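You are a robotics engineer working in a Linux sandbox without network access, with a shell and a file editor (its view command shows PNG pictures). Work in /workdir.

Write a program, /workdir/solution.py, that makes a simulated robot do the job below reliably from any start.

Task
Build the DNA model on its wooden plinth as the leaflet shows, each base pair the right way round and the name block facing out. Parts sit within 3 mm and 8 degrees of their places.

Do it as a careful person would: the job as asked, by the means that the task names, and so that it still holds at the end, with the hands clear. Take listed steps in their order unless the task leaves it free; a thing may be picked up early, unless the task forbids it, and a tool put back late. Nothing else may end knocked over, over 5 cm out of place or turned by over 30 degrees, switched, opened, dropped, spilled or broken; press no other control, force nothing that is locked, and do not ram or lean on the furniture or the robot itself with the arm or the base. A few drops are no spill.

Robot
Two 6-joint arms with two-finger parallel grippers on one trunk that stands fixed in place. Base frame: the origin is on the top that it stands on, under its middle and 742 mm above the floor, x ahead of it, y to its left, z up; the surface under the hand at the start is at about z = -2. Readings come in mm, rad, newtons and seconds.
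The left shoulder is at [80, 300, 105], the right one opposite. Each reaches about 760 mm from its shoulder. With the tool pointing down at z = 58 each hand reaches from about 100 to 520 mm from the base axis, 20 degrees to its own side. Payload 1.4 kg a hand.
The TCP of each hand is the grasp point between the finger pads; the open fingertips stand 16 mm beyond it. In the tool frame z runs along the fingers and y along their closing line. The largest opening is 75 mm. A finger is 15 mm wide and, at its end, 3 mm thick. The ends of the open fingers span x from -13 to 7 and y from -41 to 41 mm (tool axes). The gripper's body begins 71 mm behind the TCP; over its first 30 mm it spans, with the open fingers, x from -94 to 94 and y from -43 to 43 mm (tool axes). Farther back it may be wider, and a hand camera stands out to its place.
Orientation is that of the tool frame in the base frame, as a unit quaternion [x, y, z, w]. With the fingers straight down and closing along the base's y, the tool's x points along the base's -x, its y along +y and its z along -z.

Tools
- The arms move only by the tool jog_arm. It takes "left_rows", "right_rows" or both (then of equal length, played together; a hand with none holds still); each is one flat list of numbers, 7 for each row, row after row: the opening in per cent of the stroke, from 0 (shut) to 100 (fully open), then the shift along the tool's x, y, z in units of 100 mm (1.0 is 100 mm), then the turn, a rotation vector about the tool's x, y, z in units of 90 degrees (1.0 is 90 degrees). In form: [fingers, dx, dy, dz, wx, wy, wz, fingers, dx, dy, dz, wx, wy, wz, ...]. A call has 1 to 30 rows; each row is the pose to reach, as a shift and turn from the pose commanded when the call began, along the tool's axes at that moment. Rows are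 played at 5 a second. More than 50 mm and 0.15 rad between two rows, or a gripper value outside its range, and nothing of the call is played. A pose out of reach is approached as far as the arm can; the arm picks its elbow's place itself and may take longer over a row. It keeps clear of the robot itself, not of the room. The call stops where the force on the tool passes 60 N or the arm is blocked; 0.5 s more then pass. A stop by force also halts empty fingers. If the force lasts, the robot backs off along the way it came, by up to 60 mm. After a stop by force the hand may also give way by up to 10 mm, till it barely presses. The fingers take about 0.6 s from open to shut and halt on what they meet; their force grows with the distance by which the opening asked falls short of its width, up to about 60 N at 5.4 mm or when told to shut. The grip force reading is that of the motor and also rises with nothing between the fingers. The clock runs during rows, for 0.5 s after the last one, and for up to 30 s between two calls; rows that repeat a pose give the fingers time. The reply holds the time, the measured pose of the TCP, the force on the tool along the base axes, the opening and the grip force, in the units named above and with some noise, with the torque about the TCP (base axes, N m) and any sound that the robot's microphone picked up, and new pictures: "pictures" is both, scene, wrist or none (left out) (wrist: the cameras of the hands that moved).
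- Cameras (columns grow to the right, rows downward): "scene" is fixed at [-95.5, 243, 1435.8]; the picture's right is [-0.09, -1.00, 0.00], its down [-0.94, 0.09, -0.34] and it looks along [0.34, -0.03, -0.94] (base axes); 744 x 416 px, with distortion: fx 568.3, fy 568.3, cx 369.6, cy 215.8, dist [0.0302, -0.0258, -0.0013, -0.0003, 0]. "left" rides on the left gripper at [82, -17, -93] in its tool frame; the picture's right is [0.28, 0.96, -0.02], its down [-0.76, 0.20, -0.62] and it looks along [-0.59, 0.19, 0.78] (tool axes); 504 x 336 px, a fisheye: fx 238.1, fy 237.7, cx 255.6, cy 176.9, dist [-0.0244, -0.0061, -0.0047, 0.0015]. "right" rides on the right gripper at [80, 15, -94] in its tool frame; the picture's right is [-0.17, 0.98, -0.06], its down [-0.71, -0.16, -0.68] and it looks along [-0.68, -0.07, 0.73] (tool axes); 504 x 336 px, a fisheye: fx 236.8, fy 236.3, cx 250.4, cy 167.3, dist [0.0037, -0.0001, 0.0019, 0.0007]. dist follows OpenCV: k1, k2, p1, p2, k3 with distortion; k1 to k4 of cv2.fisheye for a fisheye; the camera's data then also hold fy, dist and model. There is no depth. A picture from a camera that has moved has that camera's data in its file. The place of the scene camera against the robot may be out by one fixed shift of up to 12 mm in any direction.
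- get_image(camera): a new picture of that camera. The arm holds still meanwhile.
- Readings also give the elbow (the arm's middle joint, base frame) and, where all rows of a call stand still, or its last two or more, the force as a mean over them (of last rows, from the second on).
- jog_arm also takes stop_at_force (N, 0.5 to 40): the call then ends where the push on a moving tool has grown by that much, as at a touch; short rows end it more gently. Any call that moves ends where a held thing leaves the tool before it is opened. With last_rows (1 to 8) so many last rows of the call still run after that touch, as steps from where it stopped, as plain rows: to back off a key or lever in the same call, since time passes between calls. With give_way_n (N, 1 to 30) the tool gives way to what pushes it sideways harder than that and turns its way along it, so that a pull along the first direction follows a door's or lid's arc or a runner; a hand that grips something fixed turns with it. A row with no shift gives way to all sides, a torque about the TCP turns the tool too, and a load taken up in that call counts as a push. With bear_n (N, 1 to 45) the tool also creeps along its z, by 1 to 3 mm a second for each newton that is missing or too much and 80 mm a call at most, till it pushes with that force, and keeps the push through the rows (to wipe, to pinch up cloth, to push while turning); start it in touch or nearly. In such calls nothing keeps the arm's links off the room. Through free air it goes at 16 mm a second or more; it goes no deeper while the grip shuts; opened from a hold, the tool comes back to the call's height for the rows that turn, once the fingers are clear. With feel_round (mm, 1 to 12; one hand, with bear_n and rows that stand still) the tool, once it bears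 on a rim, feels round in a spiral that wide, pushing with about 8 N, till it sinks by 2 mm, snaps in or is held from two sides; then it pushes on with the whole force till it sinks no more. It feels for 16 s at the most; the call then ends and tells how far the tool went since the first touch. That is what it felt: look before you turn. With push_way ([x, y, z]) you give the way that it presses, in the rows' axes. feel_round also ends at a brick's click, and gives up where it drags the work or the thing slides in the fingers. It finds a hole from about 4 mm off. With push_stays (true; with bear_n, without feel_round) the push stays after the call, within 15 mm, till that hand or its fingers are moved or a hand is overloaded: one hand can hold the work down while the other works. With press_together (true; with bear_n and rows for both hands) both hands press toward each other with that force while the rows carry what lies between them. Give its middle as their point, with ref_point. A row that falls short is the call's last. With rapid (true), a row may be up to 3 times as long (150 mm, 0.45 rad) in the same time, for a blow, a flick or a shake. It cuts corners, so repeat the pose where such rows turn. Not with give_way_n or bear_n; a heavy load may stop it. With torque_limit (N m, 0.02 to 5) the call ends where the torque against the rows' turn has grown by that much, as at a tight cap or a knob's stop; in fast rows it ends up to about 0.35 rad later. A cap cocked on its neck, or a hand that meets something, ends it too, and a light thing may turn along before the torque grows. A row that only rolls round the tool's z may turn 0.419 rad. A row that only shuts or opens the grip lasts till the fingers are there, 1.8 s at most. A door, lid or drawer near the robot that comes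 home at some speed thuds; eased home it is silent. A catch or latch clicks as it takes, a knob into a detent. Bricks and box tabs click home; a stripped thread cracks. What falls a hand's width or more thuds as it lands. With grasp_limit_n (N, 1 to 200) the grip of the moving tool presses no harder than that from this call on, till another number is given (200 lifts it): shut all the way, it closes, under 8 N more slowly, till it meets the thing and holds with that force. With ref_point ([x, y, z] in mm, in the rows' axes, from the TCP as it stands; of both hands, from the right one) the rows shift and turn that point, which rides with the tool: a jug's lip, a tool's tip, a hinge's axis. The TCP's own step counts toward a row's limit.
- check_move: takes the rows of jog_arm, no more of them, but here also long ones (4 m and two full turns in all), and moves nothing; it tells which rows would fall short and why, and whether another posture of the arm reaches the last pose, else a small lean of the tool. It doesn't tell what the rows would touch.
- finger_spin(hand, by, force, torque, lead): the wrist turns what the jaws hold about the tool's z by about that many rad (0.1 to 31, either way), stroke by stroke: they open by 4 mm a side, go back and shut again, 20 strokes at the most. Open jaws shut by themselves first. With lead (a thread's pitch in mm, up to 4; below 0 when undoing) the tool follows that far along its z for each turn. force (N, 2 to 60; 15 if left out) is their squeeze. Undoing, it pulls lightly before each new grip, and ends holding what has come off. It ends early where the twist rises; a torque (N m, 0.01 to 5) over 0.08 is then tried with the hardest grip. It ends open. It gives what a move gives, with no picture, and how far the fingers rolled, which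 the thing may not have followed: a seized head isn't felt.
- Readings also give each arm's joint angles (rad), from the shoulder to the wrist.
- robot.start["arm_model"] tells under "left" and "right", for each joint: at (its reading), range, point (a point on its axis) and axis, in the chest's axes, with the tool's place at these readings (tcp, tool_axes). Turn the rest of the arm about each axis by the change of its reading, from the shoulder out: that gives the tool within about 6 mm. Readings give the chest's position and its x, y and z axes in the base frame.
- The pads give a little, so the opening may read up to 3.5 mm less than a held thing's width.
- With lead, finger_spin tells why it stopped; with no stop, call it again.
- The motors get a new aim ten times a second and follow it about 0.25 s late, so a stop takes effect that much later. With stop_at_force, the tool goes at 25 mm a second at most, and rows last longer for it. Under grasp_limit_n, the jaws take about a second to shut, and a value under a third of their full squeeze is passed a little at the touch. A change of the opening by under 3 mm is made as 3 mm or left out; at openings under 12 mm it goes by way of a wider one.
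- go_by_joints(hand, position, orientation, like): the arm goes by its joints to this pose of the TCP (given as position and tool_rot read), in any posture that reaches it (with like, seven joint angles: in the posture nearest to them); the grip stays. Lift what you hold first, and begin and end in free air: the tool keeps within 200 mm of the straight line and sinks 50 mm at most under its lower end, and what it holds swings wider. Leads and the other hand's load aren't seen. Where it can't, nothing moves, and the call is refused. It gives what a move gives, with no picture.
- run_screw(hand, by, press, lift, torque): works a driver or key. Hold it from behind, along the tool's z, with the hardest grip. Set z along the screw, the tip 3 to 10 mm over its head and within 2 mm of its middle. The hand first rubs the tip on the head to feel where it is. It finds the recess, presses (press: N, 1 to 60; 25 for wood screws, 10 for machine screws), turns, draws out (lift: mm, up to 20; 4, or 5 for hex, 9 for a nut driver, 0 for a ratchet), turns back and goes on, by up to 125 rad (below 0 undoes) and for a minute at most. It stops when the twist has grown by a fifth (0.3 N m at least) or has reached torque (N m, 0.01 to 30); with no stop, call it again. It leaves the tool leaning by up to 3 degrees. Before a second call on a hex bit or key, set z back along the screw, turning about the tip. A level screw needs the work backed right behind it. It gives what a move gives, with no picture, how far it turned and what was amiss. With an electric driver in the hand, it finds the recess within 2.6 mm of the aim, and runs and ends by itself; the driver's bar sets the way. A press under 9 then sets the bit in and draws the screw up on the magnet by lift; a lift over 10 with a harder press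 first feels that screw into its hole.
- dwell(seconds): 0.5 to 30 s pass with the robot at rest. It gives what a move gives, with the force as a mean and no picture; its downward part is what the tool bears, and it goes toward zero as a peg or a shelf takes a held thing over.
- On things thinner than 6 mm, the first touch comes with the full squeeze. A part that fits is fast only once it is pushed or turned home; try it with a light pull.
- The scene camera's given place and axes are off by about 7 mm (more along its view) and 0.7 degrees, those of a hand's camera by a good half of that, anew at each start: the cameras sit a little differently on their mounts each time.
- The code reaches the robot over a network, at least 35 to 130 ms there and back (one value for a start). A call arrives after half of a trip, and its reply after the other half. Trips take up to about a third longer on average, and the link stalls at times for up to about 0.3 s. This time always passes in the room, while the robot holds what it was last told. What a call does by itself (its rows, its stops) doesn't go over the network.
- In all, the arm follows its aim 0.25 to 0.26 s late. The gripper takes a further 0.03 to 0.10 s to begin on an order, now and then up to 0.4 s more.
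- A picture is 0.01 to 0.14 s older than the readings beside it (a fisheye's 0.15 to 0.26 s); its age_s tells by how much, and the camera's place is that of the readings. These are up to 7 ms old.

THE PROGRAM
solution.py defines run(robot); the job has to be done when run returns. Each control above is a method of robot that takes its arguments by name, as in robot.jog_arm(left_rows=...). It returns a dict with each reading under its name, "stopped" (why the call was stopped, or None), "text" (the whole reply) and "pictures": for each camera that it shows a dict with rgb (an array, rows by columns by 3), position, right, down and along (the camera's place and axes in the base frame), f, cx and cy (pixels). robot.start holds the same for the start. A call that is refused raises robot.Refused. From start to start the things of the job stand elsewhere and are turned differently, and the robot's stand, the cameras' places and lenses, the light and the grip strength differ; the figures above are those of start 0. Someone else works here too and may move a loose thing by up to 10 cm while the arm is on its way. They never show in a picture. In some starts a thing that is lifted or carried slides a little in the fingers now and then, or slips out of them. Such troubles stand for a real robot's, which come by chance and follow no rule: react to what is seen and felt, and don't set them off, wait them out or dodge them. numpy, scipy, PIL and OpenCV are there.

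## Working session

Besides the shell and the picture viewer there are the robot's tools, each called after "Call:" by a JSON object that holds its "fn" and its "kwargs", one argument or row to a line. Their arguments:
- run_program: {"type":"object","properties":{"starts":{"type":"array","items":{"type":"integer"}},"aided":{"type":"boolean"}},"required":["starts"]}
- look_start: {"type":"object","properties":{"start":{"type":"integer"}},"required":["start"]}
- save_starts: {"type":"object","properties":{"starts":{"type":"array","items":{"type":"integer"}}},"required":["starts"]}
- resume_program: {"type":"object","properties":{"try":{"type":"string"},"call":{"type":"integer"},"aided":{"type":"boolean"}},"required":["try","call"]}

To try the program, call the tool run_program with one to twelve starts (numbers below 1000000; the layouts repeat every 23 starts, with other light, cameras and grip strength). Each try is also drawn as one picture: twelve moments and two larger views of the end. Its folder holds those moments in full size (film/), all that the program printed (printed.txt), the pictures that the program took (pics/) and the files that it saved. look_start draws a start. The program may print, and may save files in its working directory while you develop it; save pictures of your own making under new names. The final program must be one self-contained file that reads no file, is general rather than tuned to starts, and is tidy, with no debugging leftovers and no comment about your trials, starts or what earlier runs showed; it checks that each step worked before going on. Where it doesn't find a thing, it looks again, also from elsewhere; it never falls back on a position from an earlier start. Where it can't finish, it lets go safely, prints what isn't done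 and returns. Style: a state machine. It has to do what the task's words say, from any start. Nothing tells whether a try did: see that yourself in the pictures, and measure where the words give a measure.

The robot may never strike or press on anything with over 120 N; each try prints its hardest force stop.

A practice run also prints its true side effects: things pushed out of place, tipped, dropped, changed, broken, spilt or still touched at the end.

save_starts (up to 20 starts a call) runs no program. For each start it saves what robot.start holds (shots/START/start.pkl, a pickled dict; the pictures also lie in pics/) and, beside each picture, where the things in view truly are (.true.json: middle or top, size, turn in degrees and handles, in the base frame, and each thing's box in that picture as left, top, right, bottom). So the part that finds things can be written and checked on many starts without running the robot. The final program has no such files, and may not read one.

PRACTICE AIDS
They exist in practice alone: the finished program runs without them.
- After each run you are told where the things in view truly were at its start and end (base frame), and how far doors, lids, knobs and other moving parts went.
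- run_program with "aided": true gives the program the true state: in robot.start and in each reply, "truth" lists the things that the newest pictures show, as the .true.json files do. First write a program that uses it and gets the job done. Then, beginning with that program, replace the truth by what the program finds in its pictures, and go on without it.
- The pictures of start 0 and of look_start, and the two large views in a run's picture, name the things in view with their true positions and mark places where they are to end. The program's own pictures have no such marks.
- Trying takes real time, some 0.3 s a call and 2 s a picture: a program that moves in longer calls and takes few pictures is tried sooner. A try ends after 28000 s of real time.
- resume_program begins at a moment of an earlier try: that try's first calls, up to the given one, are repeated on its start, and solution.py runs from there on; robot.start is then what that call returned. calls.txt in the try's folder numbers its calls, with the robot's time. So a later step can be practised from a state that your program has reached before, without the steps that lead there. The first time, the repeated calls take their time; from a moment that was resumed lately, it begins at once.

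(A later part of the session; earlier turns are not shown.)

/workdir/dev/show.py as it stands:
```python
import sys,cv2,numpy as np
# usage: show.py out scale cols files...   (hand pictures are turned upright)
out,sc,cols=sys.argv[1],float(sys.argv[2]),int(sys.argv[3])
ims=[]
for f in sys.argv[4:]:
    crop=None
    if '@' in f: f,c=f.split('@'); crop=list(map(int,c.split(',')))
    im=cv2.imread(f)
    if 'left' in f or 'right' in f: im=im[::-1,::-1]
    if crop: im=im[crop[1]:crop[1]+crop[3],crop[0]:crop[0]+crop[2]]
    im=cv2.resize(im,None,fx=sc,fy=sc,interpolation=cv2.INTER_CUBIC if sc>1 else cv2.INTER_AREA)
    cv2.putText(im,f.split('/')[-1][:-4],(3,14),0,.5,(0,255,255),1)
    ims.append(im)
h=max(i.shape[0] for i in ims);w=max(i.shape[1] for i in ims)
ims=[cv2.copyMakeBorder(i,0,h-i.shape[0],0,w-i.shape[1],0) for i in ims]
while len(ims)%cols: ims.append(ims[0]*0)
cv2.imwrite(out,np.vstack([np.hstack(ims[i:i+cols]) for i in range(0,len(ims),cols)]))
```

View /workdir/view/ends0.png

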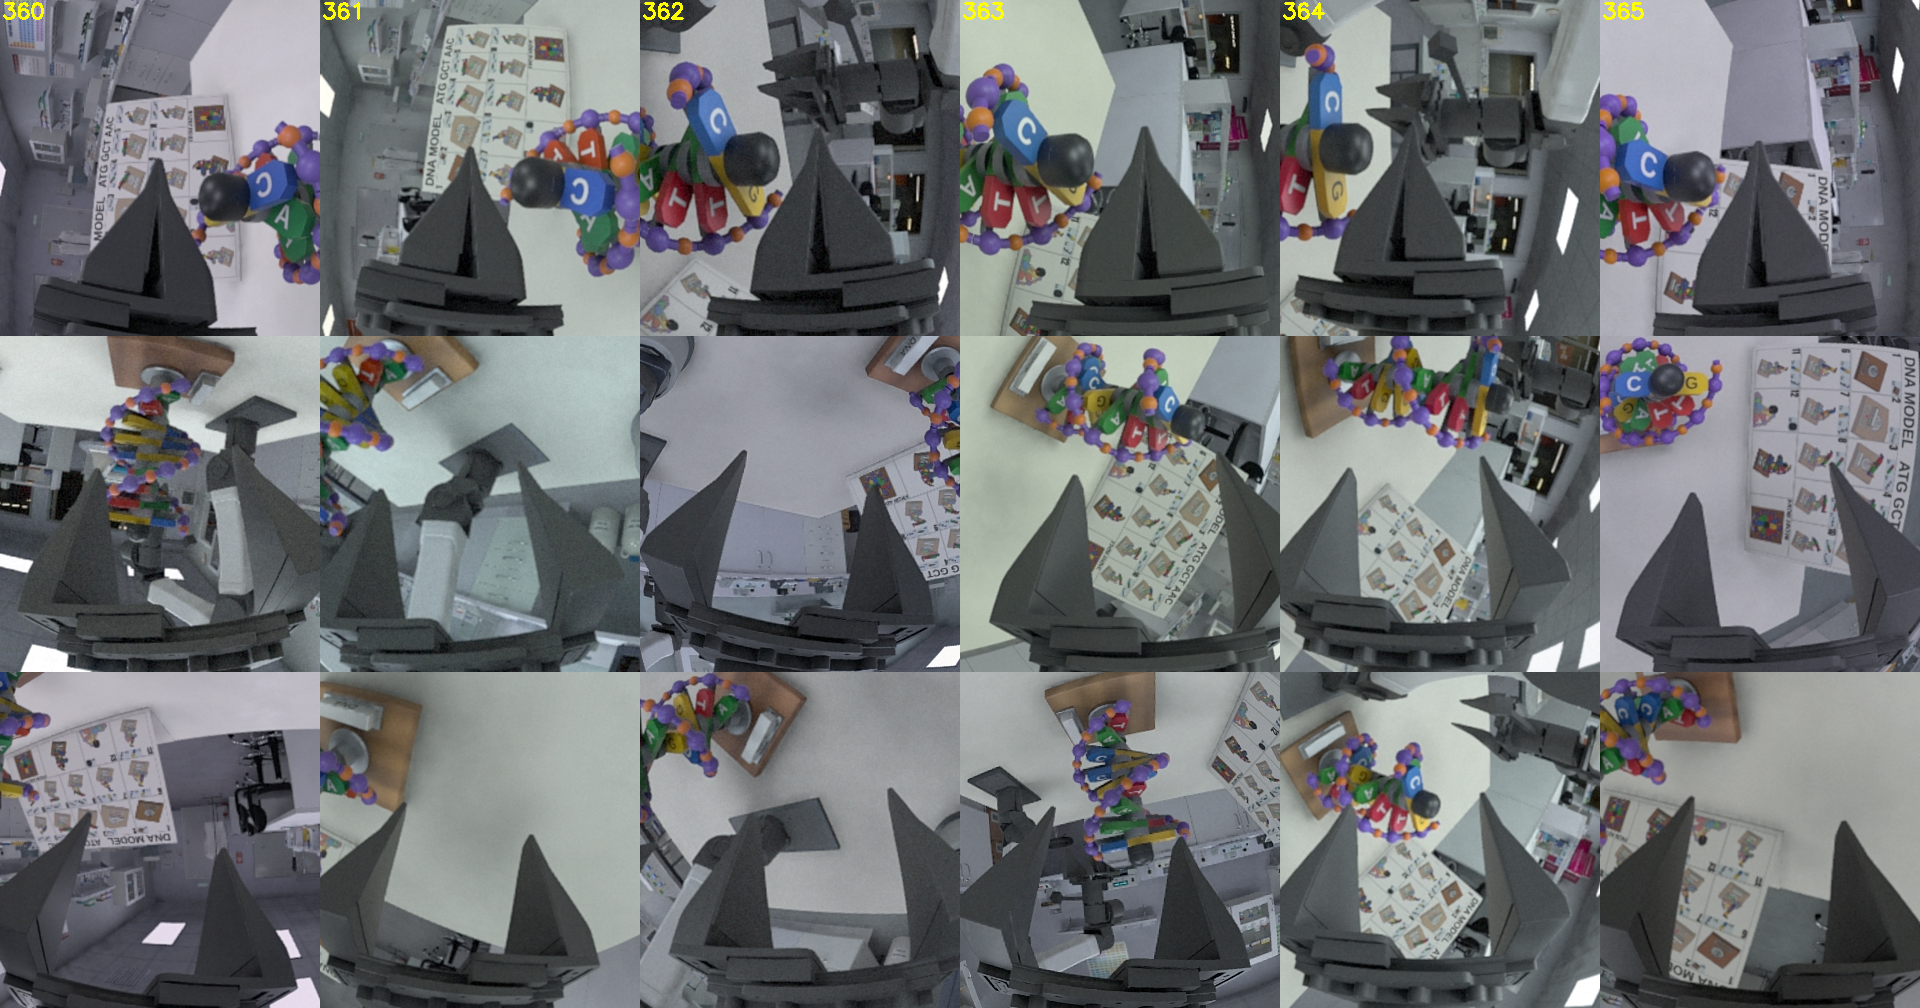

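View /workdir/view/ends1.png

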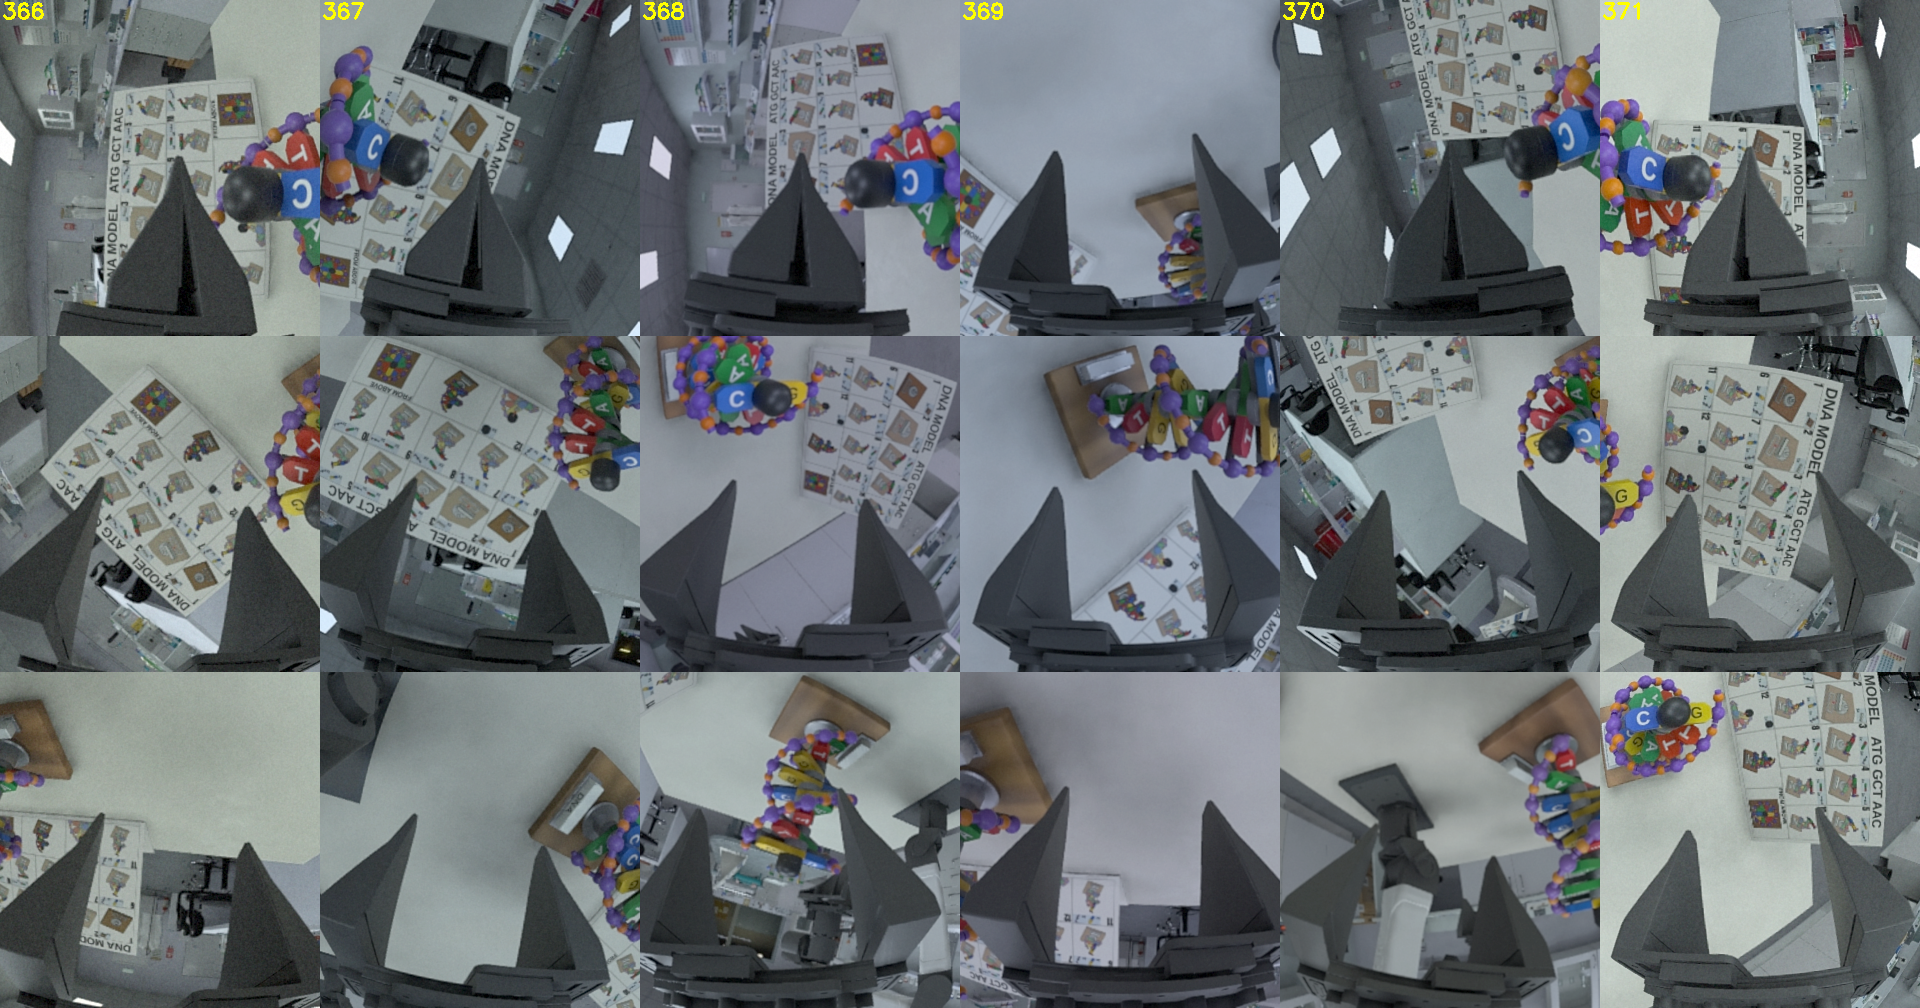

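```bash
cd /workdir; ls runs/061_start369/pics/*.png | tail -8; tail -32 runs/061_start369/calls.txt | tr '\n' ';'; python dev/show.py view/a.png 1.2 3 $(ls runs/061_start369/pics/*.png | tail -6)
```

```text
runs/061_start369/pics/460_left.png
runs/061_start369/pics/461_left.png
runs/061_start369/pics/465_left.png
runs/061_start369/pics/467_left.png
runs/061_start369/pics/471_left.png
runs/061_start369/pics/478_right.png
runs/061_start369/pics/480_right.png
runs/061_start369/pics/484_left.png
402 854.7 s jog_arm;403 857.1 s jog_arm;404 858.1 s jog_arm;405 860.0 s jog_arm;406 861.6 s jog_arm;407 862.5 s check_move;408 866.0 s jog_arm;409 869.1 s jog_arm;410 871.5 s jog_arm;411 872.9 s jog_arm;412 878.9 s jog_arm;413 880.4 s jog_arm;414 882.8 s jog_arm;415 885.2 s jog_arm;416 886.6 s jog_arm;417 892.7 s jog_arm;418 894.4 s jog_arm;419 895.7 s check_move;420 896.9 s jog_arm;421 898.3 s go_by_joints;422 898.5 s check_move;423 901.9 s jog_arm;424 902.0 s check_move;425 906.4 s jog_arm;426 907.2 s check_move;427 910.8 s jog_arm;428 911.9 s check_move;429 915.8 s jog_arm;430 915.9 s check_move;431 919.0 s jog_arm;432 920.6 s check_move;433 923.5 s jog_arm;
```

View /workdir/view/a.png

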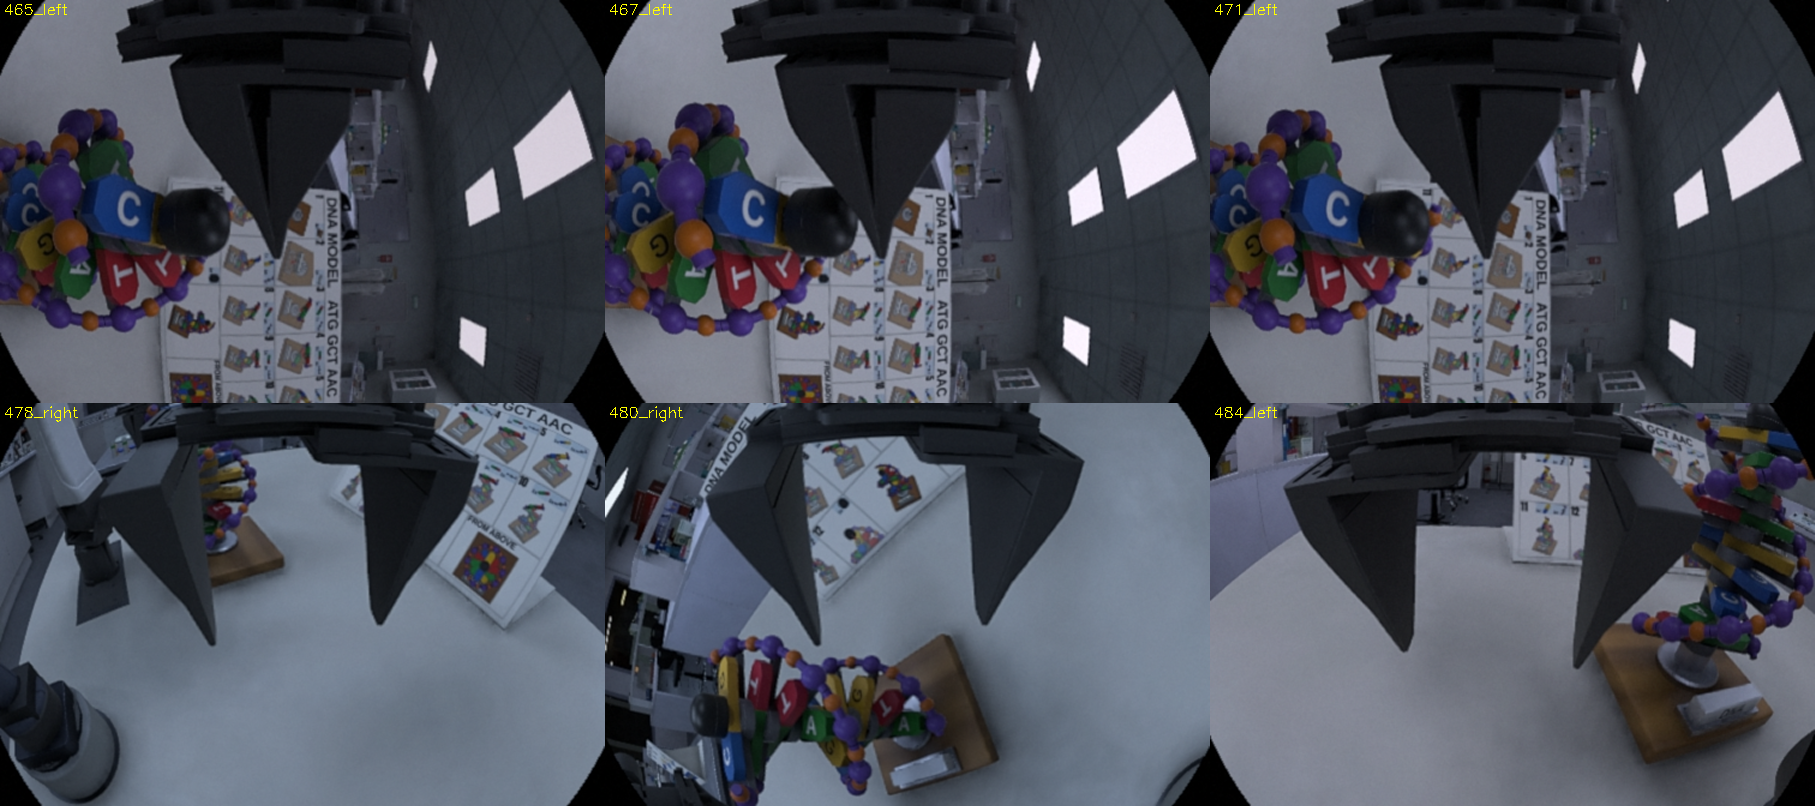

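```bash
cd /workdir; cmp solution.py /tmp/final_v7.py && cmp solution.py runs/061_start360/solution.py && echo "identical to tested build"; python -m py_compile solution.py && echo compiles; grep -n -E "^(import|from) " solution.py; echo "--- leftovers:"; grep -n -i -E "\bopen\(|np\.load|imread|imwrite|pickle|truth|DEBUG|TODO|sleep" solution.py; echo "--- trial words:"; grep -n -i -E "\b(trial|earlier run|start [0-9]|run [0-9]|layout|practice)" solution.py; echo "--- prints:"; grep -n "print(" solution.py
```

```text
identical to tested build
compiles
15:import copy
16:import functools
17:import itertools
19:import cv2
20:import numpy as np
21:from scipy.ndimage import map_coordinates, white_tophat
22:from scipy.spatial import ConvexHull
23:from scipy.spatial.distance import cdist
24:from scipy.spatial.transform import Rotation
--- leftovers:
--- trial words:
--- prints:
2445:                print("Setback:", trouble)
2480:                print("The leaflet's strand is %s." % strand)
2581:            print("The %s was not found." % (step.kind if world.plinth else PLINTH).name)
2956:            print("The hands stay where they are:", trouble)
2958:        print("Not done: %s." % "; ".join(faults) if faults else "The model is built.")
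```

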